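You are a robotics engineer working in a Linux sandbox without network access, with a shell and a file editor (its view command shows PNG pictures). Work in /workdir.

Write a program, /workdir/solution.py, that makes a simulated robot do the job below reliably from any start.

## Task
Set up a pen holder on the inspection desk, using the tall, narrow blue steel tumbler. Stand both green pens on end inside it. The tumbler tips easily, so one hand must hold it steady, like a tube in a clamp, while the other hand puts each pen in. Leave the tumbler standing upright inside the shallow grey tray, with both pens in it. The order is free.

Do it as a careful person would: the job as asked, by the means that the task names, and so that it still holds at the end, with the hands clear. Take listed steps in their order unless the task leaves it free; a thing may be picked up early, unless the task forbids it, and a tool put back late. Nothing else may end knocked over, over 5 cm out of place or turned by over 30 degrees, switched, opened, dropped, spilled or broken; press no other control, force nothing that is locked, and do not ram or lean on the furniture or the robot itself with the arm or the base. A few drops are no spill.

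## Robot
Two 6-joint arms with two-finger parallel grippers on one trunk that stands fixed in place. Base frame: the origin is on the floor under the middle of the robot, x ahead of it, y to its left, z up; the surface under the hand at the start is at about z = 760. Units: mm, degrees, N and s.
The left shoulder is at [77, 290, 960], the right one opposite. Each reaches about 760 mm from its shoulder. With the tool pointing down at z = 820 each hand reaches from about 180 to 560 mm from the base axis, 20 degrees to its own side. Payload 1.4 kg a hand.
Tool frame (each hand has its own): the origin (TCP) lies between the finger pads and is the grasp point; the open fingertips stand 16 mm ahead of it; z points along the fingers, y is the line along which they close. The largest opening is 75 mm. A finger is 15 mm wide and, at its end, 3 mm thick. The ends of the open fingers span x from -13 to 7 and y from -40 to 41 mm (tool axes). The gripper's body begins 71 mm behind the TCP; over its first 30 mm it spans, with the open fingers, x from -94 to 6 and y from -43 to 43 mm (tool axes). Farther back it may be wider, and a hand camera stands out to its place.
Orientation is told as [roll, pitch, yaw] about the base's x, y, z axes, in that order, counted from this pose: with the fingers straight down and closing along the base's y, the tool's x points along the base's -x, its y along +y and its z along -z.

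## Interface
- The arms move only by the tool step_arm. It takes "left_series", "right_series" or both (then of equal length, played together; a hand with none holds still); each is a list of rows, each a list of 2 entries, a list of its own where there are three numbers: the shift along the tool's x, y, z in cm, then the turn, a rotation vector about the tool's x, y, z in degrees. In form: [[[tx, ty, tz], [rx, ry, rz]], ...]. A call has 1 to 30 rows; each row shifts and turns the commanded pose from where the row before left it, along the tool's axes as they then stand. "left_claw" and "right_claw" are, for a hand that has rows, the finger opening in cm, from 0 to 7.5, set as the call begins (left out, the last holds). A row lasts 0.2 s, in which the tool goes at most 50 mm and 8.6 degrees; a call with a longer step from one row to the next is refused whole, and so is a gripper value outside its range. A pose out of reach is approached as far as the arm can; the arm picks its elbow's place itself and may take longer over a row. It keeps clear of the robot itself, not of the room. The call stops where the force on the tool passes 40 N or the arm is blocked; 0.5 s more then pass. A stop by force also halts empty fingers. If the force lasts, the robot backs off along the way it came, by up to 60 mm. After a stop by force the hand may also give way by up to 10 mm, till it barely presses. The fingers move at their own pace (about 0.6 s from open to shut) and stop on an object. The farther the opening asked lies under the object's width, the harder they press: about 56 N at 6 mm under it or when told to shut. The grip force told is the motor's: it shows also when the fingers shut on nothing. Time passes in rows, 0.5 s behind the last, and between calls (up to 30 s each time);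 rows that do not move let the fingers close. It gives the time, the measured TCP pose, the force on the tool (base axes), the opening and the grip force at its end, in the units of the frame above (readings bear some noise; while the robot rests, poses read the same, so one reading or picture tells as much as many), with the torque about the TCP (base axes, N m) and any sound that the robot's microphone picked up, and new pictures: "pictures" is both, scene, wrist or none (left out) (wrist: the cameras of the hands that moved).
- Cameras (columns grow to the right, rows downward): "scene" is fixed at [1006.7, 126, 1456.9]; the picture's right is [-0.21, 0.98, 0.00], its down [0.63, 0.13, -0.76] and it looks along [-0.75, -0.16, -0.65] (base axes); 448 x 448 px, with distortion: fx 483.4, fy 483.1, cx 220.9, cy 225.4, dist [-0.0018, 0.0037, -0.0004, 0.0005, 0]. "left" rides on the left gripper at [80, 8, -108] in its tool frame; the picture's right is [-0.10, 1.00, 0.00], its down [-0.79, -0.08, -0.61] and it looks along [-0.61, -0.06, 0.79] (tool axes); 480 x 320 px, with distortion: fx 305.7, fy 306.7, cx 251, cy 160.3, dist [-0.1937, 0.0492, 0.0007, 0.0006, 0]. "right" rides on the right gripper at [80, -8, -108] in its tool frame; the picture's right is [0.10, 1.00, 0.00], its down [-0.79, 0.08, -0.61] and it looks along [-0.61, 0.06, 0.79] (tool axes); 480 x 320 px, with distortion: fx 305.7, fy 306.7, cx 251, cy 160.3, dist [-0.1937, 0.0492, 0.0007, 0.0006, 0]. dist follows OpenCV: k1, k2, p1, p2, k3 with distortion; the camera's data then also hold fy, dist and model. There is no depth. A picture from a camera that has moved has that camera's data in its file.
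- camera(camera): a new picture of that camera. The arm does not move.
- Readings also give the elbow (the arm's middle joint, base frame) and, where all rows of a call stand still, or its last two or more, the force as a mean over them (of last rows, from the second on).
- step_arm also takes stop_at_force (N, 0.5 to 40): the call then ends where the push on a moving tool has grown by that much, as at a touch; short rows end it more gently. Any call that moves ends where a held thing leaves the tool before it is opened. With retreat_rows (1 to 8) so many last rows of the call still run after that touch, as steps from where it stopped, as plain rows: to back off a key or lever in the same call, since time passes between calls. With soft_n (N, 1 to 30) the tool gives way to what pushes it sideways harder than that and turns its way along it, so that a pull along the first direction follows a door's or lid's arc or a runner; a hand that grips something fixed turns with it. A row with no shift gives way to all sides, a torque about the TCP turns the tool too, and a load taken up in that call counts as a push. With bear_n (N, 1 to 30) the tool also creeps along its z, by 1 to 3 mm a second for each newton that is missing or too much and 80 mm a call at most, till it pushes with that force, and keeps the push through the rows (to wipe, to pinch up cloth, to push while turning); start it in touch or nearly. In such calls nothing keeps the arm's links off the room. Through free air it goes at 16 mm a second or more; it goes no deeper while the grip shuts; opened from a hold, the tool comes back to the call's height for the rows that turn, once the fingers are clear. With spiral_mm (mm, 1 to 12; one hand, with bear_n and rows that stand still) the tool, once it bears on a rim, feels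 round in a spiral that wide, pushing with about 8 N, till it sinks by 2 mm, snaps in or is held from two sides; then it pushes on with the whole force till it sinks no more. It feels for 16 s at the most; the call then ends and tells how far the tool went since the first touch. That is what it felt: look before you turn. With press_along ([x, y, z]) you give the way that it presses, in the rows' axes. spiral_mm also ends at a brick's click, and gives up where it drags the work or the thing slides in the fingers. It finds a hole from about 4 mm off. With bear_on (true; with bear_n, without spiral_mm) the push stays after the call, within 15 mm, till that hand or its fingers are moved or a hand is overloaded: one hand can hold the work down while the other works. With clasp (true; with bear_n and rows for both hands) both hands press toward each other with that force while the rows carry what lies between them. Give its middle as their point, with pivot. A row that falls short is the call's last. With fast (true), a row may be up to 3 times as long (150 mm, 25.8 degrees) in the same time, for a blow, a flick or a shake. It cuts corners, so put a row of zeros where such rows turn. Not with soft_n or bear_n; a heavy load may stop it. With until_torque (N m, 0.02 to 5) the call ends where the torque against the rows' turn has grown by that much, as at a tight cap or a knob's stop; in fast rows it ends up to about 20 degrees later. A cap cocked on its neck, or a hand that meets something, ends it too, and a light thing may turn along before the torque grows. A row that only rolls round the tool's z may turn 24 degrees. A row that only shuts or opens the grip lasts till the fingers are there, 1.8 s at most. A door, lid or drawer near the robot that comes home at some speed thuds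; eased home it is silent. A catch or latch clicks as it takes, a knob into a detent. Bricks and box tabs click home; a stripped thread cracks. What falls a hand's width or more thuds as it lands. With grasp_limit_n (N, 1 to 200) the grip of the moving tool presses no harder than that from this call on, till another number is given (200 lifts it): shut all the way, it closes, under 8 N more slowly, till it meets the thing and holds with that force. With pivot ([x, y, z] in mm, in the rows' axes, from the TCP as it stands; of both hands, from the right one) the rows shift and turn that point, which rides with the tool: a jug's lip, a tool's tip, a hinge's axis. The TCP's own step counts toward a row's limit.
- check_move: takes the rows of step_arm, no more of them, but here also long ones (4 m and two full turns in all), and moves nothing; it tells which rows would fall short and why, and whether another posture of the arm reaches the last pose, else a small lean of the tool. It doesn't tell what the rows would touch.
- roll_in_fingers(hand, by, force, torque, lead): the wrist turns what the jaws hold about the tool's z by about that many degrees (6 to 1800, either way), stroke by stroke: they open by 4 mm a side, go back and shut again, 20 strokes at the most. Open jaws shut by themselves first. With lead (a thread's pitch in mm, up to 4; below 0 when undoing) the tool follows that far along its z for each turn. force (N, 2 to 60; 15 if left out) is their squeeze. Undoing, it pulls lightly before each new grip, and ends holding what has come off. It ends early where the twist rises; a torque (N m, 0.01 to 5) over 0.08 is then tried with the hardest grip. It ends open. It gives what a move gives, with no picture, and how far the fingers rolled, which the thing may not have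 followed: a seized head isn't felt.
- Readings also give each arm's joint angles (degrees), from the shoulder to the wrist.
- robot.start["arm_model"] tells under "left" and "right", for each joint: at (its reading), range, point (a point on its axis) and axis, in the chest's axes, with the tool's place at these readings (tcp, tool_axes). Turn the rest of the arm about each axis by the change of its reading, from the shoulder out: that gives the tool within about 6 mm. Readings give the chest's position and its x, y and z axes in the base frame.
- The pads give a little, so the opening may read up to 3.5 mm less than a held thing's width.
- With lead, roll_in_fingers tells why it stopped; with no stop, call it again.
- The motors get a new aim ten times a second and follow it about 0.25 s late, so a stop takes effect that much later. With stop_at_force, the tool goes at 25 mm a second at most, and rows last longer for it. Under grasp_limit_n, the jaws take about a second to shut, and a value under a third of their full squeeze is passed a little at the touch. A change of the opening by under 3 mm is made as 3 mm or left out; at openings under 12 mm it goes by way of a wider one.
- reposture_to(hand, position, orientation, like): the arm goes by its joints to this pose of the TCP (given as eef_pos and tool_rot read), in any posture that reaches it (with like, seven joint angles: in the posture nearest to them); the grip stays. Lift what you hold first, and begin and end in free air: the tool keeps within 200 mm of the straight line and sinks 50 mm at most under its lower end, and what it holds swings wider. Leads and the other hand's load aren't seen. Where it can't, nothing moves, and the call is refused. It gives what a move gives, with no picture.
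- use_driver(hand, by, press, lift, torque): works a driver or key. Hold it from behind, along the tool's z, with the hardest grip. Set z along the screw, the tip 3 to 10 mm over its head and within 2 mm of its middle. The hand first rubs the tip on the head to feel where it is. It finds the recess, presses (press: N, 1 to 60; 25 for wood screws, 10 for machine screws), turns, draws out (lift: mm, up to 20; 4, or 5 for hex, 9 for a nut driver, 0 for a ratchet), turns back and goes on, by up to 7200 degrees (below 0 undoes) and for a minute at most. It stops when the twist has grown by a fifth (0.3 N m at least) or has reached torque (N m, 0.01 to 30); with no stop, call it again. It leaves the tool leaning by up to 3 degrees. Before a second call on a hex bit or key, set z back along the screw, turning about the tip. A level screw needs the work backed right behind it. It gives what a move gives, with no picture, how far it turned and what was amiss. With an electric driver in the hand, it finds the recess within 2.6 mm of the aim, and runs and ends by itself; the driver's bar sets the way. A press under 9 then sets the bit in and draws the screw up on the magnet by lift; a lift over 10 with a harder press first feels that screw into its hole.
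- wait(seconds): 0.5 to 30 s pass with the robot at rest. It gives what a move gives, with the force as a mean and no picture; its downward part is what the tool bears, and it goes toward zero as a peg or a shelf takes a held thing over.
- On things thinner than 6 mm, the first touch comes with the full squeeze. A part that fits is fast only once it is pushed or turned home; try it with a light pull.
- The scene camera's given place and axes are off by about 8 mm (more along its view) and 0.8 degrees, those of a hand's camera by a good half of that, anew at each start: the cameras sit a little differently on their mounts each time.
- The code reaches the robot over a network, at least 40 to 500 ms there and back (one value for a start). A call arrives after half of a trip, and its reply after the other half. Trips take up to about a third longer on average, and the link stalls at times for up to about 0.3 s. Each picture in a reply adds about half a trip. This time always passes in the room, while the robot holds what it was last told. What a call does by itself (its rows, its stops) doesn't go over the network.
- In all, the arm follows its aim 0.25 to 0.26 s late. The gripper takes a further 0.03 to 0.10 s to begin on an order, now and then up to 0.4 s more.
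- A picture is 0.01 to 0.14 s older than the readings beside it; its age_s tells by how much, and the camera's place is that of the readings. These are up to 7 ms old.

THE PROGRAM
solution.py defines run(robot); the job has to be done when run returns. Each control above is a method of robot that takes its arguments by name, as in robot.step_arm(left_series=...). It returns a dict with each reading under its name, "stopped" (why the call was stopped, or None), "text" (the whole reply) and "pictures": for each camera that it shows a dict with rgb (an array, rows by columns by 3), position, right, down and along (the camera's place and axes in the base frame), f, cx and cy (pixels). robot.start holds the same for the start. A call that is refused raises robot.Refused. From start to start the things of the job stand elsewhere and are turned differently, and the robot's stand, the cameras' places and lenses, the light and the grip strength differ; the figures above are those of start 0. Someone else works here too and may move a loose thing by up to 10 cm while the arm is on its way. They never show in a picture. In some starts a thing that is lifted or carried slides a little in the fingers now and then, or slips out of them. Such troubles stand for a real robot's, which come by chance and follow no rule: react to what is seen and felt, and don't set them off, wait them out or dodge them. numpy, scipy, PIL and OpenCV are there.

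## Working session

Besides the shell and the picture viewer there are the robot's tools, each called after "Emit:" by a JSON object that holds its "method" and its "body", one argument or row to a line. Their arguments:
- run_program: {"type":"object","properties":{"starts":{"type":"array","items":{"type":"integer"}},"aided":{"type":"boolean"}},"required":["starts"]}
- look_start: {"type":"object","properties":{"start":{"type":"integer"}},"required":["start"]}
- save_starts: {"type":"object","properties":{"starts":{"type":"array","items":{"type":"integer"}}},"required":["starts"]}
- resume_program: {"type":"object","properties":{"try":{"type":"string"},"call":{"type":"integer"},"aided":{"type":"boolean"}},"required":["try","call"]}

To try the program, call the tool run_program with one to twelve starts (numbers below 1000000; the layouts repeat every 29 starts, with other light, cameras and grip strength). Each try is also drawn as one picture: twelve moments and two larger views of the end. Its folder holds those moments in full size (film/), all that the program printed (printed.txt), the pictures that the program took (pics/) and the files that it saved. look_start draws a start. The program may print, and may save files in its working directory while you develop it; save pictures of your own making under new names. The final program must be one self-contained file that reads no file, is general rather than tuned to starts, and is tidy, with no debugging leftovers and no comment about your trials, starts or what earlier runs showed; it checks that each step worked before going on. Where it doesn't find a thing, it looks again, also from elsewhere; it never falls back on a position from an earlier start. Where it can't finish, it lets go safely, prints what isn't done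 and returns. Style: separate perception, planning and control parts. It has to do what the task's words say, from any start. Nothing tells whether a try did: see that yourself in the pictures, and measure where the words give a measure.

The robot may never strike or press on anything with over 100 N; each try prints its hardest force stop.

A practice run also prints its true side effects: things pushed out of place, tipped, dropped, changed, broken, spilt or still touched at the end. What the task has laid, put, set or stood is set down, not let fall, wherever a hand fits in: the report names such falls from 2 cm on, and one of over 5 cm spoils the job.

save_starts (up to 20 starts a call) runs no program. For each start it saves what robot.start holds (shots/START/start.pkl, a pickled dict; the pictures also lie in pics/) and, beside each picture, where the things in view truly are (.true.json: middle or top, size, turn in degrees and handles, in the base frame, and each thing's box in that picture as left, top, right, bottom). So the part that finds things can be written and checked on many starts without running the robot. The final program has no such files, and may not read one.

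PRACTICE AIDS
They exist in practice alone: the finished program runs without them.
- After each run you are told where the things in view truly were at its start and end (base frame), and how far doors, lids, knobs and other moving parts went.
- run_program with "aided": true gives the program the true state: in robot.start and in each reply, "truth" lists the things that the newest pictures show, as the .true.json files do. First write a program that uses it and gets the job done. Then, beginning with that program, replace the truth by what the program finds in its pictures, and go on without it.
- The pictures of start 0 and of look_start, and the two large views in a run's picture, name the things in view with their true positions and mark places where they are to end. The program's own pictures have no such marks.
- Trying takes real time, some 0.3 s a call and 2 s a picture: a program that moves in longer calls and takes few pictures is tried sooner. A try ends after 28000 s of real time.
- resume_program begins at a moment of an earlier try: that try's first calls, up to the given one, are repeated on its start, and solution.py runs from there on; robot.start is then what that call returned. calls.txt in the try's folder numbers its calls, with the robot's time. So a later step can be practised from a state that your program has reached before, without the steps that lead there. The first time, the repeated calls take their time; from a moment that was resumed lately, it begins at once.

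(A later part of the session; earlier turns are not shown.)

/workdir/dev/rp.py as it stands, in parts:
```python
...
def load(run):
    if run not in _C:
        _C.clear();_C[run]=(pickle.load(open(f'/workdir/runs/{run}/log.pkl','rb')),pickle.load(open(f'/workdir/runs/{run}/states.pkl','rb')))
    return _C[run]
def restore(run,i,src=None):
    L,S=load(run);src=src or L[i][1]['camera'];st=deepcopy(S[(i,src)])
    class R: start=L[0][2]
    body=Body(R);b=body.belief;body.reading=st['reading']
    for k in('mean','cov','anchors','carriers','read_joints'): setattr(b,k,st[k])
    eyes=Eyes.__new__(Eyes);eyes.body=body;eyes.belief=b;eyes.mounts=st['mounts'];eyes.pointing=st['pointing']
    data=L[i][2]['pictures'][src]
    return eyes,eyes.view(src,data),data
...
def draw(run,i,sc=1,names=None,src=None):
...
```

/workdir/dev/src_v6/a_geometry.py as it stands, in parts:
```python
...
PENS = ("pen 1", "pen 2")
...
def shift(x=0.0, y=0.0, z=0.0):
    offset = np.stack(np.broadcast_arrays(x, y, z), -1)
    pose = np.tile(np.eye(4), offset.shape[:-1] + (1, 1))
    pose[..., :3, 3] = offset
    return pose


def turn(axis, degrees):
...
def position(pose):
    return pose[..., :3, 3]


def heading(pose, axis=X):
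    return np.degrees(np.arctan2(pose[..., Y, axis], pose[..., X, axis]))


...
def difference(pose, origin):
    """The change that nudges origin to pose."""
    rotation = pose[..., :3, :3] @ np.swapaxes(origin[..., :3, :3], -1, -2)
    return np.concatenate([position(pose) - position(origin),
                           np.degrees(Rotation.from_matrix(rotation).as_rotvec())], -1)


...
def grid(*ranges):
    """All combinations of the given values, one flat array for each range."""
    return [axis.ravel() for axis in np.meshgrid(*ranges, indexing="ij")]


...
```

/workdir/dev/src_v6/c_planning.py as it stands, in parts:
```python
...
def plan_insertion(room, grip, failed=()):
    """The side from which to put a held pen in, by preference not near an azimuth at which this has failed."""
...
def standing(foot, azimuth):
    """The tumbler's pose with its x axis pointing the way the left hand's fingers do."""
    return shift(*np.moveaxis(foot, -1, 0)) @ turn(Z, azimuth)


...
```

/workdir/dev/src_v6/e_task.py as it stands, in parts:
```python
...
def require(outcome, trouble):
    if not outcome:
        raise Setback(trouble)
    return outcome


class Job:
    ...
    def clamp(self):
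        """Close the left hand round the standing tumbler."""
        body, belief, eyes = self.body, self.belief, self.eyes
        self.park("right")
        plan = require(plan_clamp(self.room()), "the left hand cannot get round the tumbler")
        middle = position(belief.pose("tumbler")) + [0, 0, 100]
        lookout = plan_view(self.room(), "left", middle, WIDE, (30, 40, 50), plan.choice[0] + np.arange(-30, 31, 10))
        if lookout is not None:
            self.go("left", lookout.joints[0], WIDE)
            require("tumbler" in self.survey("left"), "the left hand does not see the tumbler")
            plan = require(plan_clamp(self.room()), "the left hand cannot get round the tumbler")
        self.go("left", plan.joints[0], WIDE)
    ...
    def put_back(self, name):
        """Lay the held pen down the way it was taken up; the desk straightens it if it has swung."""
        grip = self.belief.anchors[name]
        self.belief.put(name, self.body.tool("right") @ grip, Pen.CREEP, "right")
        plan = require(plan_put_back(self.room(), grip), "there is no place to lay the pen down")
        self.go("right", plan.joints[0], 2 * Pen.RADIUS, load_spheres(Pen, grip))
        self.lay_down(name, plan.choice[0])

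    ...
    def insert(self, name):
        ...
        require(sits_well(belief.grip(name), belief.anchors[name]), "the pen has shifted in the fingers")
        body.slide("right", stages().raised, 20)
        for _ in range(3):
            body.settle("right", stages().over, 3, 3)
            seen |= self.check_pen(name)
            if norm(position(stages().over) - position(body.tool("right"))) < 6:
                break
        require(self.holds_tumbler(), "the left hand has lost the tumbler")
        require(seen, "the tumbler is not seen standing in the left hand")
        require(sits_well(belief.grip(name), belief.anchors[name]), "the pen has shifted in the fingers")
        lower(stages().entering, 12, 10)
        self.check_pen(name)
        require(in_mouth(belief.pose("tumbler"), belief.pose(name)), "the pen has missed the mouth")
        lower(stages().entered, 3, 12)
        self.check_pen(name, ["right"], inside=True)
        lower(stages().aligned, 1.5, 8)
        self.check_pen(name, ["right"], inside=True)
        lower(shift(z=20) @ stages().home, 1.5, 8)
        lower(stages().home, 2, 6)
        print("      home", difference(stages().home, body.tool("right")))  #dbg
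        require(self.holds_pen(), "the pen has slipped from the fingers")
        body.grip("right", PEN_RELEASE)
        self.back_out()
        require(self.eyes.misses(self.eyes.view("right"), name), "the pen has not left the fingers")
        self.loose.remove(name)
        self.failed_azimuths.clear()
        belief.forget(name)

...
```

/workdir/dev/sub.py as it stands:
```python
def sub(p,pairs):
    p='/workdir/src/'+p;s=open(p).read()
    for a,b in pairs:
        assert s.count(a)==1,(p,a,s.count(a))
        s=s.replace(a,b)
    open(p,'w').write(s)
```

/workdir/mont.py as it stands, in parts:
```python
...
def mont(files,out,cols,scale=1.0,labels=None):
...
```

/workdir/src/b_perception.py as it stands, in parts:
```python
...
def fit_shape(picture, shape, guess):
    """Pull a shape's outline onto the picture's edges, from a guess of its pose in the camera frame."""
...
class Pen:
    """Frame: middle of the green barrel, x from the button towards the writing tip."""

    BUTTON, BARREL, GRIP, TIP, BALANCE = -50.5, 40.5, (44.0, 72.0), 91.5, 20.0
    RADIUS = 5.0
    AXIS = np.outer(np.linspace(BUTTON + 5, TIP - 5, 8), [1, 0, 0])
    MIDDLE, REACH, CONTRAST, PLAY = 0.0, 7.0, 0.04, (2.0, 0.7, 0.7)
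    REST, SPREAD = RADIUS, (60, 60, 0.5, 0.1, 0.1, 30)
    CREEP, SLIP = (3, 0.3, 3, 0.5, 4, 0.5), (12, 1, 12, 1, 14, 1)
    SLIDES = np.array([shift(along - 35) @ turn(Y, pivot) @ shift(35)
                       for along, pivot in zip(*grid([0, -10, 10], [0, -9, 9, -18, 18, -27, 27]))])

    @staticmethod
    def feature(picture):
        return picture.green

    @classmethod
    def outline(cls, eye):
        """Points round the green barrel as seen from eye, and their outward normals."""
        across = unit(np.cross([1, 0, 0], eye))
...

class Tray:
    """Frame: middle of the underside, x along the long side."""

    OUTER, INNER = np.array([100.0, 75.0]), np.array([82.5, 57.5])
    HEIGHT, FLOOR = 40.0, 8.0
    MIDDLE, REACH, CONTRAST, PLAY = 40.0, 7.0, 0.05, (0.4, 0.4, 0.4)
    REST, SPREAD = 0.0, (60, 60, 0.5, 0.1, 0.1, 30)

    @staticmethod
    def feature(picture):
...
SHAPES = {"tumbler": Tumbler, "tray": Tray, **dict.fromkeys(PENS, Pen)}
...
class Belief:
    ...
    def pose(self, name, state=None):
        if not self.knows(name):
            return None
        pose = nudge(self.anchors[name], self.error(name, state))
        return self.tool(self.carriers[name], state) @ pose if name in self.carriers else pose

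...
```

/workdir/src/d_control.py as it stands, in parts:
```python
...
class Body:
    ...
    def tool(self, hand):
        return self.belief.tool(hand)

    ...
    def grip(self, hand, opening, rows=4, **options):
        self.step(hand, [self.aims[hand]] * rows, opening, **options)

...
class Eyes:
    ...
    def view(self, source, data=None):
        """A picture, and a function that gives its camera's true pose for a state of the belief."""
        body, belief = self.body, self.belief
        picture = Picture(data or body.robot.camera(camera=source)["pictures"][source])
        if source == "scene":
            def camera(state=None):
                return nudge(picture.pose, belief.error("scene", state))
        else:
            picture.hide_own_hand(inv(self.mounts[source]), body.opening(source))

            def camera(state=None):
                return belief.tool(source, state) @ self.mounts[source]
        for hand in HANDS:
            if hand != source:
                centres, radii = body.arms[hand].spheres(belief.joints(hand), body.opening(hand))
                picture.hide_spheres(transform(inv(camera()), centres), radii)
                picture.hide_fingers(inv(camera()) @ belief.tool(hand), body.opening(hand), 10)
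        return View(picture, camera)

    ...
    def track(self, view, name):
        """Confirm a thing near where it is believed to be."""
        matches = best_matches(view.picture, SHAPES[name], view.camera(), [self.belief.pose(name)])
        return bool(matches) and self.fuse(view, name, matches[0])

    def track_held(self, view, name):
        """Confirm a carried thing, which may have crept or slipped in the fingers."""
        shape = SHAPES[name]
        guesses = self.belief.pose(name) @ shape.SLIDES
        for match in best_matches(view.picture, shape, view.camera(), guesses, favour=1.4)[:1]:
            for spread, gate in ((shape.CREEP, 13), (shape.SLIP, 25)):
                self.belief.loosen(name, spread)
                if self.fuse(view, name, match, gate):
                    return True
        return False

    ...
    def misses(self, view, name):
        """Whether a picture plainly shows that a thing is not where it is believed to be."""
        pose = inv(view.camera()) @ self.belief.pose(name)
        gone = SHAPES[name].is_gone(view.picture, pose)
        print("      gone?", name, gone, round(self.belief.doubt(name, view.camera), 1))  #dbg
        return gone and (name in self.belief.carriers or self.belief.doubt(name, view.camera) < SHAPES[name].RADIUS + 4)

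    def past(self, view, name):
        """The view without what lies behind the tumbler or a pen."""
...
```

```bash
cd /workdir; cat dev/h4.py; cat dev/harness.py; cat dev/seg.sh; ls runs | tail -20; dev/seg.sh 019_107 84 96; dev/seg.sh 019_100 160 172
```

```text
exec(open('/workdir/dev/lib.py').read())
import builtins;pr=builtins.print;builtins.print=lambda *a,**k:None
D=pickle.load(open('/tmp/held.pkl','rb'))
arms={h:Arm(h,[0,0,960]) for h in HANDS}
def one(d):
    b=Belief(arms);b.read_joints={'right':d['q'],'left':PARKED}
    b.put('pen 1',b.tool('right')@d['anchor'],(3,1,3,1,2,1),'right')
    e=Eyes.__new__(Eyes);e.belief=b
    pic=Picture(d['data']);pic.free_depth=d['free'].astype(np.float32)
    ok=e.track_held(View(pic,lambda s=None:b.tool('right',s)@d['mount']),'pen 1')
    return ok,difference(b.grip('pen 1'),inv(pen_grasp()))[4],position(inv(b.grip('pen 1')))[X]-position(inv(d['anchor']))[X]
def report(tag):
    R=np.array([one(d) for d in D],float);T=np.array([d['true'] for d in D]);e=R[:,1]-T
    calm=np.array([abs(d['true'])<7.5 and not(d['run']=='017_start2' and d['i']==111) and not(d['run']=='018_start28' and 120<d['i']<132) for d in D])
    pr(tag,'seen %.2f'%R[:,0].mean(),'err mean %.1f sd %.1f'%(e[calm].mean(),e[calm].std()),'>6:',(abs(e[calm])>6).sum(),'of',calm.sum(),'along %.1f %.1f'%(R[calm,2].mean(),R[calm,2].std()),'| others',[(d['run'][:3]+'_'+d['run'][9:],d['i'],round(t),round(r[1])) for d,t,r,c in zip(D,T,R,calm) if not c])
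if __name__=='__main__':
    report('A')
    Pen.SLIDES=np.array([shift(along - 35) @ turn(Y, pivot) @ shift(35) for along, pivot in zip(*grid([0, -10, 10], [0, 9, 18, 27]))])
    report('D')
    def outline(cls,eye):
        across = unit(np.cross([1, 0, 0], eye))
        along, side = grid(np.linspace(6, cls.BARREL - 3, 12), [-1, 1])
        flanks = np.outer(along, [1, 0, 0]) + np.outer(side * 4.7, across)
        end, offset = grid([-1, 1], [-1.5, -0.5, 0.5, 1.5])
        ends = np.outer(end * cls.BARREL, [1, 0, 0]) + np.outer(offset, across) + 3 * unit(eye * [0, 1, 1])
        return np.r_[flanks, ends], np.r_[np.outer(side, across), np.outer(end, [1, 0, 0])]
    old=Pen.outline;Pen.outline=classmethod(outline);report('B')
    Pen.PLAY=(1,.25,.25);report('C')
    Pen.PLAY=(1,.12,.12);report('C2')
    Pen.outline=old;report('E')
import pickle, time as _time, builtins as _b, traceback as _tb
np.set_printoptions(precision=1,suppress=True,linewidth=220,legacy='1.25')
_trace=open('trace.txt','w',buffering=1)
def print(*a,**k):
    _b.print(*a,**k,file=_trace)
    if a and isinstance(a[0],str) and not a[0].startswith(' '): _b.print(f'[{_rec.n()}]',*a,**k)
class Recorder:
    def __init__(s,robot): s.r=robot;s.start=robot.start;s.Refused=robot.Refused;s.log=[('start',{},robot.start)];s.states={}
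    def n(s): return len(s.log)-1
    def __getattr__(s,name):
        def call(**kw):
            r=getattr(s.r,name)(**kw);s.log.append((name,kw,r))
            if name=='step_arm':
                h='left' if 'left_series' in kw else 'right'
                ex={k:v for k,v in r.items() if not k.startswith(('left_','right_','chest','text','pictures','truth','stopped in')) and 'joints allow' not in k and k!='t' and v is not None}
                print(f"    #{s.n()} {h[0]} n{len(kw[h+'_series'])}",{k:v for k,v in kw.items() if 'series' not in k and k!='press_along'} or '','t',r['t'],r[h+'_eef_pos'],'F',r.get(h+'_mean force',r[h+'_wrist_force']),'w',r[h+'_grip_width'],r[h+'_finger_force'],ex or '')
            else:
                tr=[(t['name'][-5:],*[round(v) for v in t['centre']],round(t['yaw']),t['tilt']) for t in r.get('truth',[]) if t['name'] in('pen','steel tumbler','sample tray') and 'centre' in t]
                print(f"    #{s.n()} {name}",*kw.values(),*tr)
            return r
        return call
_view=Eyes.view
def _v(self,source,data=None):
    import copy
    v=_view(self,source,data);b=self.belief
    _rec.states[(_rec.n(),source)]=copy.deepcopy(dict(mean=b.mean,cov=b.cov,anchors=b.anchors,carriers=b.carriers,read_joints=b.read_joints,mounts=self.mounts,pointing=self.pointing,reading={k:x for k,x in self.body.reading.items() if k not in('pictures','truth')}))
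    return v
Eyes.view=_v
_run=run
def run(robot):
    global _rec
    _rec=Recorder(robot)
    try: _run(_rec)
    finally:
        pickle.dump(_rec.log,open('log.pkl','wb'));pickle.dump(_rec.states,open('states.pkl','wb'));print('cpu',round(_time.process_time()))
#!/bin/bash
# seg.sh RUN from to [keep-regex-off]
sed -n "/#$2 /,/#$3 /p" /workdir/runs/${1/_/_start}/trace.txt | grep -v "${4:-settle\|pointing}" | sed "s/(' tray'[^)]*)//" | cut -c1-190
016_start24
016_start25
016_start27
017_start17
017_start2
017_start21
017_start27
018_start11
018_start2
018_start20
018_start27
018_start28
019_start100
019_start101
019_start102
019_start103
019_start104
019_start105
019_start106
019_start107
    #84 r n3  t 141.0 [433.1, 10.8, 956.3] F [1.8, 1.2, 1.8] w 10.9 45.1 
    #85 r n3  t 142.4 [432.9, 11.0, 956.6] F [-3.6, -1.7, -1.1] w 10.9 44.7 
    #86 r n5  t 144.1 [434.9, 13.5, 946.3] F [0.2, -1.0, 1.0] w 10.9 45.1 
    #87 r n4  t 145.7 [433.5, 11.0, 937.4] F [-2.6, -1.7, 0.6] w 10.9 44.8 
      home [ 0.4  0.3  1.6 -0.2  0.1 -0. ]
    #88 r n4 {'right_claw': 1.8} t 147.4 [434.5, 11.8, 938.1] F [-1.37, -0.72, 0.78] w 17.9 0.1 
    #89 r n12  t 150.6 [430.5, -10.8, 1078.5] F [-1.7, -0.1, -2.5] w 17.9 0.0 
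    #90 camera right ('mbler', 439, 8, 851, -176, 2) ('pen', 436, 17, 837, -105, 74) ('pen', 450, -84, 765, -178, 0) 
      gone? pen 1 False 1.0
Setback: the pen has not left the fingers.
    #91 r n2  t 152.1 [430.5, -10.8, 1078.7] F [-1.1, 0.37, -1.84] w 17.9 0.0 
    #92 r n3  t 153.5 [430.6, -10.8, 1078.9] F [-0.62, 0.13, -2.11] w 17.9 0.0 
    #93 camera scene ('mbler', 439, 8, 851, -176, 2) ('pen', 436, 17, 837, -105, 74) ('pen', 450, -84, 765, -178, 0) 
      fuse tumbler share 1.00/46 surprise 1 
      gone? tray False 3.6
      fuse pen 2 share 1.00/36 surprise 1 
    #94 camera scene ('mbler', 439, 8, 851, -176, 2) ('pen', 436, 17, 837, -105, 74) ('pen', 450, -84, 765, -178, 0) 
      fuse tumbler share 1.00/49 surprise 1 
      gone? tray False 3.6
      fuse pen 2 share 1.00/36 surprise 1 
  fetch relay pen 2 -41.966166241286636 {'pen 2': (array([474.8, -85.3, 766. ]), -177)}
    #95 r n16 {'right_claw': 3.6} t 159.2 [492.4, -74.0, 851.9] F [-1.4, -1.1, 1.1] w 35.9 0.1 
    #96 r n3  t 160.5 [489.9, -77.6, 835.5] F [-5.7, -1.7, 0.4] w 35.9 0.0 
    #160 r n21  t 249.3 [455.9, -88.2, 983.6] F [5.2, 0.2, 0.5] w 8.8 44.6 
    #161 camera right ('mbler', 462, 34, 850, -141, 0) ('pen', 464, 43, 837, -118, 79) ('pen', 457, -74, 931, 67, 91) 
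      fuse pen 1 share 1.00/21 surprise 1 
      in hand right [ 0.3 -0.3  0.3  0.1 -0.2 -0.1] [462.3 -73.7 932.1] [   1.3    1.1 -100. ]
    #162 camera scene ('mbler', 462, 34, 850, -141, 0) ('pen', 464, 43, 837, -118, 79) ('pen', 457, -74, 931, 67, 91) 
      fuse pen 1 share 1.00/22 surprise 1 
      in hand scene [ 0.1 -0.3  0.6  0.1 -0.3 -0.1] [465.9 -74.7 932.4] [   1.9    1.3 -100. ]
    #163 r n8  t 252.6 [441.6, -79.1, 1078.1] F [0.5, -0.1, -2.6] w 8.8 44.8 
    #164 r n8  t 254.9 [450.7, 7.0, 1092.5] F [-4.2, -2.1, -1.2] w 8.8 44.7 
    #165 r n3  t 256.2 [458.7, 9.2, 1085.3] F [-2.0, -0.8, 0.1] w 8.8 45.1 
    #166 r n3  t 257.4 [459.1, 9.1, 1078.7] F [4.4, 0.2, 2.9] w 8.8 45.3 
    #167 camera right ('mbler', 462, 34, 850, -141, 0) ('pen', 464, 43, 837, -118, 79) ('pen', 459, 30, 1027, 81, 94) 
      fuse pen 1 share 0.95/21 surprise 1 
      in hand right [ 0.5 -0.2  0.3  0.1 -0.5 -0.2] [ 467.3   27.5 1030.1] [  1.5   9.1 -99.6]
    #168 camera scene ('mbler', 462, 34, 850, -141, 0) ('pen', 464, 43, 837, -118, 79) ('pen', 459, 30, 1027, 81, 94) 
      fuse pen 1 share 1.00/23 surprise 1 
      in hand scene [ 0.7 -0.2  0.6  0.1 -1.8 -0.2] [ 466.4   29.5 1030.5] [  2.3  11.2 -99.3]
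Setback: the tumbler is not seen standing in the left hand.
    #169 r n2  t 259.5 [459.1, 9.1, 1078.4] F [0.43, -0.47, 0.56] w 8.8 44.8 
    #170 r n6  t 261.4 [459.6, 8.0, 1137.7] F [-6.3, -2.3, -4.1] w 8.8 44.2 
    #171 camera scene ('mbler', 462, 34, 850, -141, 0) ('pen', 464, 43, 837, -118, 79) ('pen', 459, 30, 1087, 79, 94) 
      fuse tray share 1.00/64 surprise 0 
    #172 camera scene ('mbler', 462, 34, 850, -141, 0) ('pen', 464, 43, 837, -118, 79) ('pen', 459, 30, 1087, 78, 94) 
```

```bash
cd /workdir; cat dev/raw.py; cat dev/lib.py; cat dev/pt3.py; cat dev/h1.py
```

```text
import sys,pickle,numpy as np
np.set_printoptions(precision=1,suppress=True,linewidth=200)
L=pickle.load(open(f'/workdir/runs/{sys.argv[1].replace("_","_start")}/log.pkl','rb'))
for i in map(int,sys.argv[2:]):
    n,kw,r=L[i]
    if n!='step_arm': continue
    h='left' if 'left_series' in kw else 'right'
    rows=np.array(kw[h+'_series']).reshape(-1,6)*[10,10,10,1,1,1]
    print(i,h,'sum rows',rows.sum(0),'pos',r[h+'_eef_pos'],r[h+'_tool_rot'],'q',r[h+'_joint angles'])
    print('    ',{k:v for k,v in r.items() if not k.startswith(('left_','right_','chest','text','pictures','truth')) and v is not None})
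import sys,time,json,pickle,glob,os
sys.path.append('/workdir');from mont import mont
for f in sorted(glob.glob('/workdir/src/[a-e]_*.py')): exec(compile(open(f).read(),f,'exec'))
np.set_printoptions(precision=1,suppress=True,linewidth=220)
def toolpose(r,h):
    T=shift(*r[h+'_eef_pos']);T[:3,:3]=Rotation.from_euler('xyz',r[h+'_tool_rot'],degrees=True).as_matrix()@np.diag([-1,1,-1]);return T
def truth(s):
    t={}
    for c in ['scene','left','right']:
        for th in json.load(open(f'/workdir/shots/{s}/pics/000_{c}.true.json'))['things']:
            if 'centre' in th: t[(th['name'],tuple(th['centre']))]=th
    return list(t.values())
def overlay(rgb,pic,items,sc=1):
    im=cv2.resize((255*(rgb[...,::-1]/255.)**0.8).astype(np.uint8),None,fx=sc,fy=sc,interpolation=cv2.INTER_CUBIC)
    pt=lambda u:tuple(((u+.5)*sc-.5).round().astype(int).tolist())
    for shape,m in items:
        P,_=shape.outline(position(inv(m.pose)))
        for u in pic.pixels(transform(m.pose,P)): cv2.circle(im,pt(u),0 if sc<1.5 else 1,(0,0,255),-1)
        for u in pic.pixels(transform(m.pose,m.points)): cv2.circle(im,pt(u),0 if sc<1.5 else 1,(0,255,255),-1)
        if shape is Pen: cv2.circle(im,pt(pic.pixels(transform(m.pose,[[71,0,0]]))[0]),3,(255,0,255),1)
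    return im
import sys
a=sys.argv[1:];sys.argv=['x']
exec(open('/workdir/dev/rp.py').read().split("if __name__")[0])
ims=[]
for x in a:
    r,i=x.split(':');run=r.replace('_','_start')
    ims.append(draw(run,int(i),1,['pen']))
mont(ims,'/workdir/pics/m1.png',3,1.0,a)
# held-pen scene views: change of grip by the fuse and error to the truth
import sys,glob,os
a=sys.argv[1:];sys.argv=['x']
exec(open('/workdir/dev/rp.py').read().split("if __name__")[0])
import builtins
rows=[]
for run in sorted(os.path.basename(p) for g in a for p in glob.glob('/workdir/runs/'+g)):
    try: L,S=load(run)
    except Exception as e: continue
    for (i,src),st in S.items():
        if src!='scene' or i==0 or not any(k in PENS for k in st['carriers']): continue
        eyes,v,data=restore(run,i);b=eyes.belief
        n=next(k for k in b.carriers if k in PENS)
        tr=[t for t in L[i][2].get('truth',[]) if t['name']=='pen' and t['centre'][2]>800]
        if not tr: continue
        t=min(tr,key=lambda t:norm(np.array(t['centre'])-position(b.pose(n)@shift(20.5))))
        g0=b.grip(n)
        p=builtins.print;builtins.print=lambda *a,**k:None
        ok=eyes.track_held(eyes.past(v,'tumbler'),n)
        builtins.print=p
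        P=b.pose(n);d=difference(b.grip(n),g0)
        e=position(P@shift(20.5))-t['centre']
        rows.append((ok,d[4],norm(d[:3]),*e,np.degrees(np.arccos(-P[2,0]))-(90-t['tilt'])))
        if abs(d[4])>4 or norm(e)>9: print(run,i,np.array(rows[-1],float))
R=np.array(rows,float);print(len(R),'ok',R[:,0].mean(),'rms',np.round(np.sqrt((R[:,1:]**2).mean(0)),2).tolist())
```

```bash
cd /workdir; export OMP_NUM_THREADS=1 OPENBLAS_NUM_THREADS=1; cat dev/rp.py | head -50; (time python3 dev/h1.py '018_*' '019_*') 2>&1 | tail -20
```

```text
# replay: rp.py RUN cols scale call... ; draws believed (red) and matched (yellow) outlines
exec(open('/workdir/dev/lib.py').read())
from copy import deepcopy
_C={}
def load(run):
    if run not in _C:
        _C.clear();_C[run]=(pickle.load(open(f'/workdir/runs/{run}/log.pkl','rb')),pickle.load(open(f'/workdir/runs/{run}/states.pkl','rb')))
    return _C[run]
def restore(run,i,src=None):
    L,S=load(run);src=src or L[i][1]['camera'];st=deepcopy(S[(i,src)])
    class R: start=L[0][2]
    body=Body(R);b=body.belief;body.reading=st['reading']
    for k in('mean','cov','anchors','carriers','read_joints'): setattr(b,k,st[k])
    eyes=Eyes.__new__(Eyes);eyes.body=body;eyes.belief=b;eyes.mounts=st['mounts'];eyes.pointing=st['pointing']
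    data=L[i][2]['pictures'][src]
    return eyes,eyes.view(src,data),data
SH={'tumbler':Tumbler,'tray':Tray,'pen 1':Pen,'pen 2':Pen}
def draw(run,i,sc=1,names=None,src=None):
    eyes,v,data=restore(run,i,src);b=eyes.belief
    im=cv2.resize((255*(data['rgb'][...,::-1]/255.)**0.7).astype(np.uint8),None,fx=sc,fy=sc,interpolation=cv2.INTER_CUBIC)
    pt=lambda u:tuple(((u+.5)*sc-.5).round().astype(int).tolist());pic=v.picture;r=1
    for n in list(b.anchors):
        if names and not any(k in n for k in names): continue
        sh=SH[n];P=inv(v.camera())@b.pose(n);pts=transform(P,sh.outline(position(inv(P)))[0])
        for u,s in zip(pic.pixels(pts),pic.shows(pts)): cv2.circle(im,pt(u),r if s else 0,(0,0,255),-1)
        m=fit_shape(pic,sh,P)
        if m is not None:
            print(i,n,'share %.2f/%d merit %.2f'%(m.share,m.count,sh.merit(pic,m)),difference(v.camera()@m.pose,b.pose(n)))
            for u in m.pixels: cv2.circle(im,pt(u),r,(0,255,255),-1)
    return im
if __name__=='__main__':
    run=sys.argv[1];sc=float(sys.argv[3]);ids=[int(a) for a in sys.argv[4:] if a.isdigit()];names=[a for a in sys.argv[4:] if not a.isdigit()]
    mont([draw(run,i,sc,names) for i in ids],'/workdir/pics/m1.png',int(sys.argv[2]),1.0,ids)
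019_start102 130 [  1.  -14.2   4.5   1.6   1.4   2.4  13.8]
019_start104 55 [ 1.  -2.3  1.9  3.9 -4.4  7.8  3.5]
019_start104 60 [ 1.  -2.7  1.8  3.1 -7.4  7.2 14.6]
019_start104 63 [ 1.   1.2  0.7  5.5 -8.3  6.3 12.2]
019_start104 142 [ 1.  -7.1  4.1  1.6  0.4  3.  10.7]
019_start106 66 [  1.    4.6  21.7  -6.1 -12.1 -18.    9.1]
019_start106 69 [  1.    7.7  18.8  -5.4 -10.3 -17.4   7.5]
019_start106 135 [ 0.   0.   0.  -4.6 -8.7  5.9 13.2]
019_start106 138 [  0.    0.    0.   -5.  -12.5  12.   25. ]
019_start106 142 [ 0.   0.   0.  -4.3 -1.2 13.1 25.5]
019_start106 143 [ 0.   0.   0.  -4.3 -2.2 13.1 25.5]
019_start106 148 [ 0.   0.   0.  -3.7 -2.7 13.5 22.2]
019_start106 150 [ 0.   0.   0.  -3.6 -2.8 13.5 22.2]
019_start106 153 [ 0.   0.   0.  -3.6 -2.9 13.1 22.3]
019_start106 180 [ 0.   0.   0.  -6.6 -7.1  1.1  3.6]
99 ok 0.7777777777777778 rms [2.89, 3.24, 4.54, 3.79, 4.98, 12.45]

real	0m19.358s
user	0m18.958s
sys	0m0.287s
```

```bash
cd /workdir; export OMP_NUM_THREADS=1 OPENBLAS_NUM_THREADS=1; cat > dev/h5.py <<'E'
# held-pen scene views from a clean prior (the anchor grip): change of grip by the fuse
import sys,glob,os
sys.argv=['x']
exec(open('/workdir/dev/rp.py').read().split("if __name__")[0])
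import builtins;pr=builtins.print;builtins.print=lambda *a,**k:None
items=[]
for run in sorted(os.path.basename(p) for g in ['016*','017*','018*','019*'] for p in glob.glob('/workdir/runs/'+g)):
    try: L,S=load(run)
    except Exception as e: continue
    for (i,src),st in S.items():
        if src!='scene' or i==0 or not any(k in PENS for k in st['carriers']): continue
        if not (L[i-1][0]=='camera' and L[i-1][1]['camera']=='right'): continue
        eyes,v,data=restore(run,i);b=eyes.belief
        n=next(k for k in b.carriers if k in PENS)
        tr=[t for t in L[i][2].get('truth',[]) if t['name']=='pen' and t['centre'][2]>800]
        if not tr: continue
        t=min(tr,key=lambda t:norm(np.array(t['centre'])-position(b.pose(n)@shift(20.5))))
        if norm(np.array(t['centre'])-position(b.pose(n)@shift(20.5)))>40: continue
        items.append((run,i,n,t,eyes,eyes.past(v,'tumbler')))
def report(tag):
    rows=[];bad=[]
    for run,i,n,t,eyes,v in items:
        b=eyes.belief;keep=b.mean.copy(),b.cov.copy();g0=b.grip(n)
        ok=eyes.track_held(v,n)
        d=difference(b.grip(n),g0);P=b.pose(n);e=position(P@shift(20.5))-t['centre']
        rows.append((ok,d[4],norm(d[:3]),*e))
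        if abs(d[4])>5 or norm(d[:3])>7: bad.append((run[:3]+'_'+run[9:],i,round(d[4]),round(norm(d[:3]))))
        b.mean,b.cov=keep
    R=np.array(rows,float);pr(tag,len(R),'ok %.2f'%R[:,0].mean(),'rms',np.round(np.sqrt((R[:,1:]**2).mean(0)),2).tolist(),bad)
report('A')
Pen.SLIDES=np.array([shift(along - 35) @ turn(Y, pivot) @ shift(35) for along, pivot in zip(*grid([0, -10, 10], [0, 9, 18, 27]))])
report('D')
Pen.PLAY=(1,.25,.25);report('E')
Pen.PLAY=(1.5,.4,.4);report('F')
E
time python3 dev/h5.py
```

```text
A 193 ok 0.90 rms [5.04, 3.67, 4.18, 4.17, 4.6] [('016_18', 159, -8, 3), ('016_27', 61, -13, 4), ('016_27', 65, -6, 1), ('016_27', 154, -5, 7), ('016_27', 158, -18, 6), ('016_27', 161, -14, 1), ('017_17', 49, -7, 0), ('017_2', 112, -13, 18), ('017_27', 55, -6, 5), ('017_27', 147, 8, 3), ('017_27', 165, -22, 10), ('017_27', 169, 6, 7), ('017_27', 225, 6, 2), ('017_27', 261, -46, 25), ('018_27', 145, -11, 2), ('018_28', 124, -12, 6), ('019_102', 60, -6, 3), ('019_102', 130, -14, 5), ('019_104', 142, -7, 4), ('019_106', 66, 5, 22), ('019_106', 69, 8, 19)]
D 193 ok 0.88 rms [4.99, 3.02, 4.17, 4.09, 4.23] [('016_18', 159, -8, 3), ('016_27', 61, -13, 4), ('016_27', 65, -6, 1), ('016_27', 154, -5, 7), ('016_27', 158, -18, 6), ('016_27', 161, -14, 1), ('017_17', 49, -7, 0), ('017_2', 112, -13, 18), ('017_27', 55, -6, 5), ('017_27', 147, 8, 3), ('017_27', 165, -22, 10), ('017_27', 169, 6, 7), ('017_27', 225, 6, 2), ('017_27', 261, -46, 25), ('018_27', 145, -11, 2), ('018_28', 124, -12, 6), ('019_102', 60, -6, 3), ('019_102', 130, -14, 5), ('019_104', 142, -7, 4)]
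E 193 ok 0.88 rms [4.91, 3.09, 4.17, 4.11, 4.26] [('016_18', 159, -7, 3), ('016_27', 61, -13, 4), ('016_27', 65, -5, 1), ('016_27', 154, -5, 7), ('016_27', 158, -18, 7), ('016_27', 161, -15, 1), ('017_2', 112, -13, 18), ('017_27', 55, -6, 5), ('017_27', 147, 8, 4), ('017_27', 165, -22, 10), ('017_27', 169, 6, 7), ('017_27', 225, 6, 2), ('017_27', 261, -45, 25), ('018_27', 145, -11, 3), ('018_28', 124, -12, 6), ('019_102', 60, -5, 3), ('019_102', 130, -14, 5), ('019_104', 142, -7, 4)]
F 193 ok 0.88 rms [5.03, 3.05, 4.16, 4.1, 4.2] [('016_18', 159, -8, 3), ('016_27', 61, -13, 4), ('016_27', 65, -6, 1), ('016_27', 154, -5, 7), ('016_27', 158, -18, 7), ('016_27', 161, -15, 1), ('017_17', 49, -16, 3), ('017_2', 112, -13, 17), ('017_27', 55, -6, 5), ('017_27', 147, 8, 4), ('017_27', 165, -22, 10), ('017_27', 169, 6, 7), ('017_27', 225, 6, 2), ('017_27', 261, -45, 25), ('018_27', 145, -11, 3), ('018_28', 124, -12, 6), ('019_102', 60, -5, 3), ('019_102', 130, -14, 5), ('019_104', 142, -7, 4)]
real	2m6.627s
user	2m5.066s
sys	0m1.428s
```

```bash
cd /workdir; export OMP_NUM_THREADS=1 OPENBLAS_NUM_THREADS=1; cat > dev/h6.py <<'E'
# does the left camera track the tumbler when it is between the fingers?
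import sys,glob,os
sys.argv=['x']
exec(open('/workdir/dev/rp.py').read().split("if __name__")[0])
import builtins;pr=builtins.print;builtins.print=lambda *a,**k:None
ims=[];ids=[]
for run in sorted(os.path.basename(p) for g in ['017*','018*','019*'] for p in glob.glob('/workdir/runs/'+g)):
    L,S=load(run)
    for (i,src),st in S.items():
        if src=='left' and i and i+1<len(L) and L[i+1][1].get('grasp_limit_n')==12:
            eyes,v,data=restore(run,i);b=eyes.belief
            m=fit_shape(v.picture,Tumbler,inv(v.camera())@b.pose('tumbler'))
            before=b.pose('tumbler')
            ok=eyes.track(v,'tumbler')
            res=[]
            for ang in (-40,-25,25,40):
                eyes,v,data=restore(run,i);b=eyes.belief
                T=standing(position(b.pose('tumbler')),heading(b.tool('left'),Z))@shift(z=115)@turn(Y,ang)@shift(z=-115)
                b.anchors['tumbler']=T;b.mean[b.blocks['tumbler']]=0
                res.append(eyes.track(v,'tumbler'))
            pr(run,i,ok,m and (round(m.share,2),m.count),res)
            if len(ims)<6: ims.append(draw(run,i,1,['tumbler']));ids.append(run)
mont(ims,'/workdir/pics/m1.png',3,1.0,ids)
E
time python3 dev/h6.py
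```

```text
017_start17 18 True (np.float64(1.0), 37) [False, False, False, False]
017_start2 16 False (np.float64(0.83), 25) [False, False, False, False]
017_start21 13 True (np.float64(0.91), 32) [False, False, False, False]
017_start27 16 True (np.float64(0.89), 34) [False, False, False, False]
018_start11 14 True (np.float64(0.85), 28) [False, False, False, False]
018_start2 13 True (np.float64(0.87), 26) [False, False, False, False]
018_start20 15 True (np.float64(0.8), 28) [False, False, False, False]
018_start20 115 True (np.float64(0.92), 37) [False, False, False, False]
018_start20 213 True (np.float64(0.86), 30) [False, False, False, False]
018_start27 18 True (np.float64(0.86), 30) [False, False, False, False]
018_start27 209 True (np.float64(0.94), 34) [False, False, False, False]
018_start28 16 False (np.float64(0.96), 23) [False, False, False, False]
018_start28 216 False (np.float64(0.89), 25) [False, False, False, False]
019_start100 21 True (np.float64(0.85), 29) [False, False, False, False]
019_start101 15 True (np.float64(0.97), 30) [False, False, False, False]
019_start102 15 True (np.float64(0.95), 39) [False, False, False, False]
019_start103 18 True (np.float64(1.0), 37) [False, False, False, False]
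019_start104 14 True (np.float64(0.97), 35) [False, False, False, False]
019_start105 23 True (np.float64(1.0), 36) [False, False, False, False]
019_start106 14 True (np.float64(0.88), 28) [False, False, False, False]
019_start107 13 False (np.float64(0.78), 25) [False, False, False, False]
real	0m5.139s
user	0m4.664s
sys	0m0.382s
```

View /workdir/pics/m1.png

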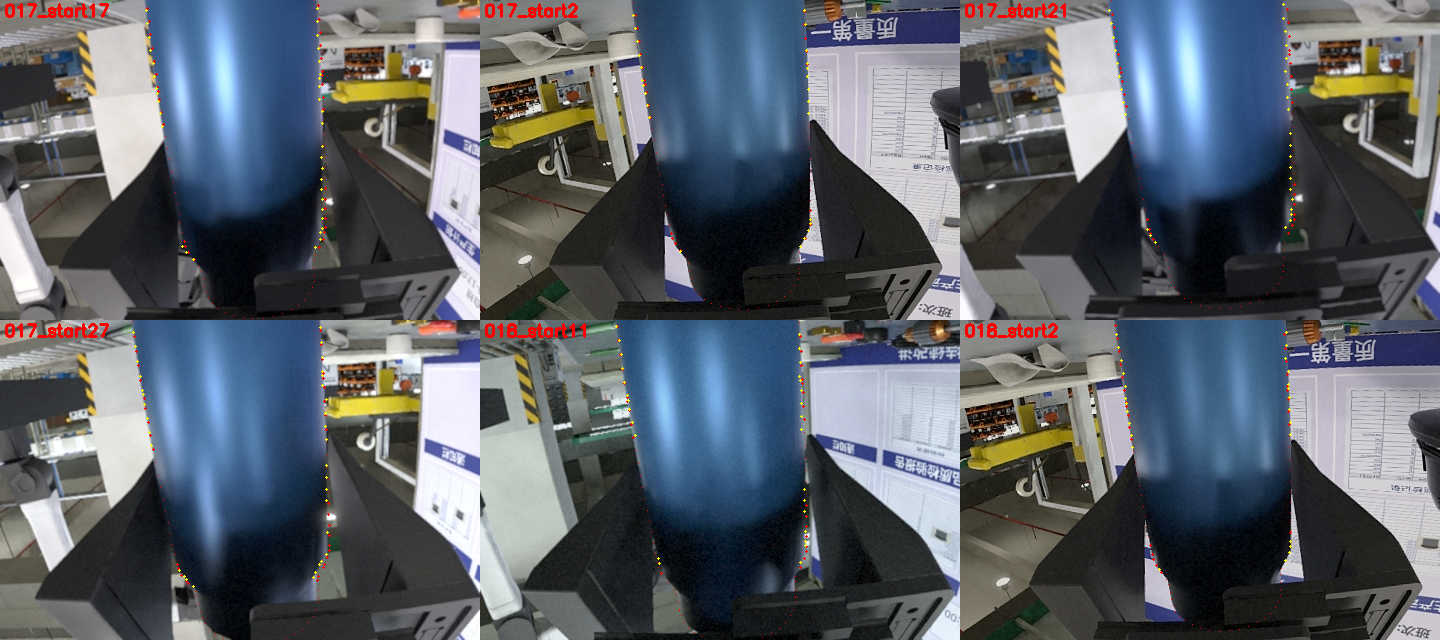

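```bash
cd /workdir; python3 - <<'E'
exec(open('/workdir/dev/sub.py').read())
sub('b_perception.py',[
('''    CREEP, SLIP = (3, 0.3, 3, 0.5, 4, 0.5), (12, 1, 12, 1, 14, 1)
    SLIDES = np.array([shift(along - 35) @ turn(Y, pivot) @ shift(35)
                       for along, pivot in zip(*grid([0, -10, 10], [0, -9, 9, -18, 18, -27, 27]))])
''',''),
('''class Tray:
''','''class HeldPen(Pen):
    """A pen between the fingers, where it may slide along itself or sag about the pads."""

    PLAY = (1.0, 0.25, 0.25)
    CREEP, SLIP = (3, 0.3, 3, 0.5, 4, 0.5), (12, 1, 12, 1, 14, 1)
    SLIDES = np.array([shift(along - 35) @ turn(Y, sag) @ shift(35)
                       for along, sag in zip(*grid([0, -10, 10], [0, 9, 18, 27]))])


class Tray:
''')])
sub('d_control.py',[('''        shape = SHAPES[name]
        guesses =''','''        shape = HeldPen if name in PENS else Tumbler
        guesses =''')])
sub('e_task.py',[
('grip, Pen.CREEP, "right")','grip, HeldPen.CREEP, "right")'),
('''        body, belief = self.body, self.belief
        plan = plan_insertion(''','''        body, belief, eyes = self.body, self.belief, self.eyes
        plan = plan_insertion('''),
('require(seen, "the tumbler is not seen standing in the left hand")','require(seen or eyes.track(eyes.view("left"), "tumbler"), "the tumbler is not seen standing in the left hand")'),
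('require(self.eyes.misses(self.eyes.view("right"), name), "the pen has not left the fingers")','require(not eyes.track(eyes.view("right"), name), "the pen has not left the fingers")'),
])
E
grep -n "Pen.CREEP\|Pen.SLI\|is Pen" src/*.py; python3 build.py dev; awk 'length>120 && !/#dbg/' src/*.py; cp -r src dev/src_v7
```

```text
src/c_planning.py:24:    if shape is Pen:
src/e_task.py:274:        self.belief.put(name, self.body.tool("right") @ grip, HeldPen.CREEP, "right")
2010 lines
```

Emit:
{"method": "run_program", "body": {
  "starts": [106,107,100,108,109,110,111,112],
  "aided": true
}}

```text
start 106: the program ran to its end; ended at 304 s after 189 calls; force stops 0; side effects: none; picture: runs/020_start106/film.png
truly, at the start (base frame, mm): steel tumbler middle [437.0, 68.0, 850.0], turned 89.0 degrees; pen middle [383.0, -259.0, 765.0], turned -4.0 degrees; flask top [437.0, 68.0, 768.0], turned 89.0 degrees; pen middle [393.0, -26.0, 765.0], turned -32.0 degrees; sample tray top [407.0, 255.0, 768.0], turned -144.0 degrees; sample tray middle [407.0, 255.0, 780.0], turned -144.0 degrees; ink pad middle [650.0, 100.0, 768.0], turned -90.0 degrees; cord route card middle [610.0, 280.0, 760.0], turned -90.0 degrees; head route card middle [610.0, -50.0, 760.0], turned -87.0 degrees
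truly, at the end (base frame, mm): steel tumbler middle [413.0, 253.0, 858.0], turned 126.0 degrees; sample tray middle [407.0, 255.0, 780.0], turned -144.0 degrees; QC PASS stamp middle [610.0, 430.0, 799.0], turned -90.0 degrees; cord route card middle [610.0, 280.0, 760.0], turned -90.0 degrees; grey rag middle [682.0, -375.0, 773.0], its own corners [[654.0, -283.0, 761.0], [716.0, -365.0, 762.0], [702.0, -488.0, 764.0], [593.0, -383.0, 762.0]], 38% lying open
truly, parts that move: qc desk left drawer slides from 0 (shut) to 427 (open) mm: 0 at the start, 0 to 0 on the way, 0 at the end; qc desk right drawer slides from 0 (shut) to 427 (open) mm: 0 at the start, 0 to 0 on the way, 0 at the end
[189] Done: both pens stand in the tumbler, and the tumbler stands in the tray.
[189] cpu 18

start 107: the program ran to its end; ended at 320 s after 189 calls; force stops 0; side effects: none; picture: runs/020_start107/film.png
truly, at the start (base frame, mm): steel tumbler middle [462.0, -17.0, 850.0], turned -171.0 degrees; pen middle [409.0, -237.0, 765.0], turned -35.0 degrees; flask top [462.0, -17.0, 768.0], turned -171.0 degrees; pen middle [450.0, -84.0, 765.0], turned -178.0 degrees; sample tray top [481.0, 186.0, 768.0], turned 28.0 degrees; sample tray middle [481.0, 186.0, 780.0], turned 28.0 degrees; cord route card middle [660.0, 230.0, 760.0], turned -90.0 degrees; ink pad middle [700.0, 50.0, 768.0], turned -90.0 degrees; head route card middle [660.0, -100.0, 760.0], turned -87.0 degrees
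truly, at the end (base frame, mm): steel tumbler middle [493.0, 186.0, 858.0], turned -160.0 degrees; pen middle [491.0, 196.0, 844.0], turned -85.0 degrees; sample tray top [481.0, 186.0, 768.0], turned 28.0 degrees; sample tray middle [481.0, 186.0, 780.0], turned 28.0 degrees; QC PASS stamp middle [660.0, 380.0, 799.0], turned -90.0 degrees
truly, parts that move: qc desk right drawer slides from 0 (shut) to 427 (open) mm: 0 at the start, 0 to 0 on the way, 0 at the end; qc desk left drawer slides from 0 (shut) to 427 (open) mm: 0 at the start, 0 to 0 on the way, 0 at the end
[189] Done: both pens stand in the tumbler, and the tumbler stands in the tray.
[189] cpu 19

start 100: the program ran to its end; ended at 295 s after 181 calls; force stops 0; side effects: none; picture: runs/020_start100/film.png
truly, at the start (base frame, mm): steel tumbler middle [557.0, -137.0, 850.0], turned -135.0 degrees; pen middle [450.0, -333.0, 765.0], turned -142.0 degrees; flask top [557.0, -137.0, 768.0], turned -135.0 degrees; pen middle [431.0, -168.0, 765.0], turned -84.0 degrees; sample tray top [544.0, 257.0, 768.0], turned 55.0 degrees; sample tray middle [544.0, 257.0, 780.0], turned 55.0 degrees
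truly, at the end (base frame, mm): steel tumbler middle [552.0, 256.0, 858.0], turned -110.0 degrees; pen middle [550.0, 265.0, 844.0], turned -73.0 degrees; sample tray middle [544.0, 257.0, 780.0], turned 55.0 degrees
truly, parts that move: qc desk left drawer slides from 0 (shut) to 427 (open) mm: 0 at the start, 0 to 0 on the way, 0 at the end; qc desk right drawer slides from 0 (shut) to 427 (open) mm: 0 at the start, 0 to 0 on the way, 0 at the end
[181] Done: both pens stand in the tumbler, and the tumbler stands in the tray.
[181] cpu 14

start 108: the program ran to its end; ended at 277 s after 163 calls; force stops 0; side effects: none; picture: runs/020_start108/film.png
truly, at the start (base frame, mm): steel tumbler middle [498.0, -100.0, 850.0], turned -161.0 degrees; pen middle [601.0, -345.0, 765.0], turned 84.0 degrees; flask top [498.0, -100.0, 768.0], turned -161.0 degrees; pen middle [590.0, -89.0, 765.0], turned 79.0 degrees; sample tray top [524.0, 271.0, 768.0], turned -81.0 degrees; sample tray middle [524.0, 271.0, 780.0], turned -81.0 degrees
truly, at the end (base frame, mm): steel tumbler middle [532.0, 266.0, 858.0], turned -66.0 degrees; pen middle [532.0, 268.0, 842.0], turned -18.0 degrees; flask top [532.0, 266.0, 776.0], turned -66.0 degrees; sample tray top [524.0, 271.0, 768.0], turned -81.0 degrees; sample tray middle [524.0, 271.0, 780.0], turned -81.0 degrees
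truly, parts that move: qc desk right drawer slides from 0 (shut) to 427 (open) mm: 0 at the start, 0 to 0 on the way, 0 at the end; qc desk left drawer slides from 0 (shut) to 427 (open) mm: 0 at the start, 0 to 0 on the way, 0 at the end
[163] Done: both pens stand in the tumbler, and the tumbler stands in the tray.
[163] cpu 14

start 109: the program ran to its end; ended at 428 s after 212 calls; force stops 0; side effects: none; picture: runs/020_start109/film.png
truly, at the start (base frame, mm): steel tumbler middle [455.0, 25.0, 850.0], turned -123.0 degrees; pen middle [466.0, -260.0, 765.0], turned -20.0 degrees; flask top [455.0, 25.0, 768.0], turned -123.0 degrees; pen middle [481.0, -122.0, 765.0], turned -44.0 degrees; sample tray top [488.0, 260.0, 768.0], turned 127.0 degrees; sample tray middle [488.0, 260.0, 780.0], turned 127.0 degrees; cord route card middle [660.0, 230.0, 760.0], turned -90.0 degrees; ink pad middle [700.0, 50.0, 768.0], turned -90.0 degrees
truly, at the end (base frame, mm): steel tumbler middle [498.0, 262.0, 858.0], turned -83.0 degrees; flask top [498.0, 262.0, 776.0], turned -83.0 degrees; sample tray middle [488.0, 260.0, 780.0], turned 127.0 degrees; QC PASS stamp middle [660.0, 380.0, 799.0], turned -90.0 degrees; cord route card middle [660.0, 230.0, 760.0], turned -90.0 degrees
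truly, parts that move: qc desk right drawer slides from 0 (shut) to 427 (open) mm: 0 at the start, 0 to 0 on the way, 0 at the end; qc desk left drawer slides from 0 (shut) to 427 (open) mm: 0 at the start, 0 to 0 on the way, 0 at the end
[170] Setback: the tray was not found.
[181] Setback: the tray was not found.
[212] Done: both pens stand in the tumbler, and the tumbler stands in the tray.
[212] cpu 26

start 110: the program ran to its end; ended at 366 s after 243 calls; force stops 0; side effects: none; picture: runs/020_start110/film.png
truly, at the start (base frame, mm): steel tumbler middle [451.0, 54.0, 850.0], turned 5.0 degrees; pen middle [383.0, -293.0, 765.0], turned 113.0 degrees; flask top [451.0, 54.0, 768.0], turned 5.0 degrees; pen middle [478.0, -89.0, 765.0], turned -150.0 degrees; sample tray top [419.0, 384.0, 768.0], turned -84.0 degrees; sample tray middle [419.0, 384.0, 780.0], turned -84.0 degrees; head route card middle [660.0, -50.0, 760.0], turned -87.0 degrees; ink pad middle [700.0, 100.0, 768.0], turned -90.0 degrees; cord route card middle [660.0, 280.0, 760.0], turned -90.0 degrees
truly, at the end (base frame, mm): steel tumbler middle [426.0, 390.0, 858.0], turned 68.0 degrees; flask top [426.0, 390.0, 776.0], turned 68.0 degrees; sample tray top [419.0, 384.0, 768.0], turned -84.0 degrees; sample tray middle [419.0, 384.0, 780.0], turned -84.0 degrees; QC PASS stamp middle [660.0, 430.0, 799.0], turned -90.0 degrees
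truly, parts that move: qc desk left drawer slides from 0 (shut) to 427 (open) mm: 0 at the start, 0 to 0 on the way, 0 at the end; qc desk right drawer slides from 0 (shut) to 427 (open) mm: 0 at the start, 0 to 0 on the way, 0 at the end
[144] Setback: the pen has missed the mouth.
[243] Done: both pens stand in the tumbler, and the tumbler stands in the tray.
[243] cpu 26

start 111: the program ran to its end; ended at 312 s after 186 calls; force stops 0; side effects: pen on the floor; picture: runs/020_start111/film.png
truly, at the start (base frame, mm): steel tumbler middle [400.0, 14.0, 850.0], turned -18.0 degrees; pen middle [397.0, -275.0, 765.0], turned -36.0 degrees; flask top [400.0, 14.0, 768.0], turned -18.0 degrees; pen middle [486.0, -112.0, 765.0], turned -157.0 degrees; sample tray top [522.0, 353.0, 768.0], turned 84.0 degrees; sample tray middle [522.0, 353.0, 780.0], turned 84.0 degrees; head route card middle [660.0, -50.0, 760.0], turned -87.0 degrees; ink pad middle [700.0, 100.0, 768.0], turned -90.0 degrees
truly, at the end (base frame, mm): steel tumbler middle [529.0, 359.0, 858.0], turned 50.0 degrees; flask top [529.0, 359.0, 776.0], turned 50.0 degrees; sample tray top [522.0, 353.0, 768.0], turned 84.0 degrees; sample tray middle [522.0, 353.0, 780.0], turned 84.0 degrees; QC PASS stamp middle [660.0, 430.0, 799.0], turned -90.0 degrees; cord route card middle [660.0, 280.0, 760.0], turned -90.0 degrees
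truly, parts that move: qc desk right drawer slides from 0 (shut) to 427 (open) mm: 0 at the start, 0 to 0 on the way, 0 at the end
[25] Setback: the pen has been moved.
[186] Done: both pens stand in the tumbler, and the tumbler stands in the tray.
[186] cpu 17

start 112: the program ran to its end; ended at 306 s after 180 calls; force stops 0; side effects: none; picture: runs/020_start112/film.png
truly, at the start (base frame, mm): steel tumbler middle [423.0, 24.0, 850.0], turned -136.0 degrees; pen middle [456.0, -240.0, 765.0], turned 159.0 degrees; pen middle [341.0, -108.0, 765.0], turned -44.0 degrees; sample tray top [373.0, 345.0, 768.0], turned 121.0 degrees; sample tray middle [373.0, 345.0, 780.0], turned 121.0 degrees; head route card middle [560.0, -100.0, 760.0], turned -87.0 degrees; ink pad middle [600.0, 50.0, 768.0], turned -90.0 degrees; cord route card middle [560.0, 230.0, 760.0], turned -90.0 degrees
truly, at the end (base frame, mm): steel tumbler middle [379.0, 349.0, 858.0], turned -6.0 degrees; pen middle [379.0, 354.0, 841.0], turned 17.0 degrees; sample tray middle [373.0, 345.0, 780.0], turned 121.0 degrees; QC PASS stamp middle [560.0, 380.0, 799.0], turned -90.0 degrees; grey rag middle [632.0, -425.0, 773.0], its own corners [[604.0, -333.0, 761.0], [666.0, -415.0, 762.0], [652.0, -538.0, 764.0], [543.0, -433.0, 762.0]], 38% lying open; cord route card middle [560.0, 230.0, 760.0], turned -90.0 degrees; inspection form middle [630.0, 530.0, 760.0], its own corners [[521.0, 598.0, 760.0], [529.0, 451.0, 761.0], [739.0, 461.0, 760.0], [731.0, 609.0, 760.0]], 100% lying open
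truly, parts that move: qc desk left drawer slides from 0 (shut) to 427 (open) mm: 0 at the start, 0 to 0 on the way, 0 at the end; qc desk right drawer slides from 0 (shut) to 427 (open) mm: 0 at the start, 0 to 0 on the way, 0 at the end
[81] Setback: the pen has been moved.
[180] Done: both pens stand in the tumbler, and the tumbler stands in the tray.
[180] cpu 16
```

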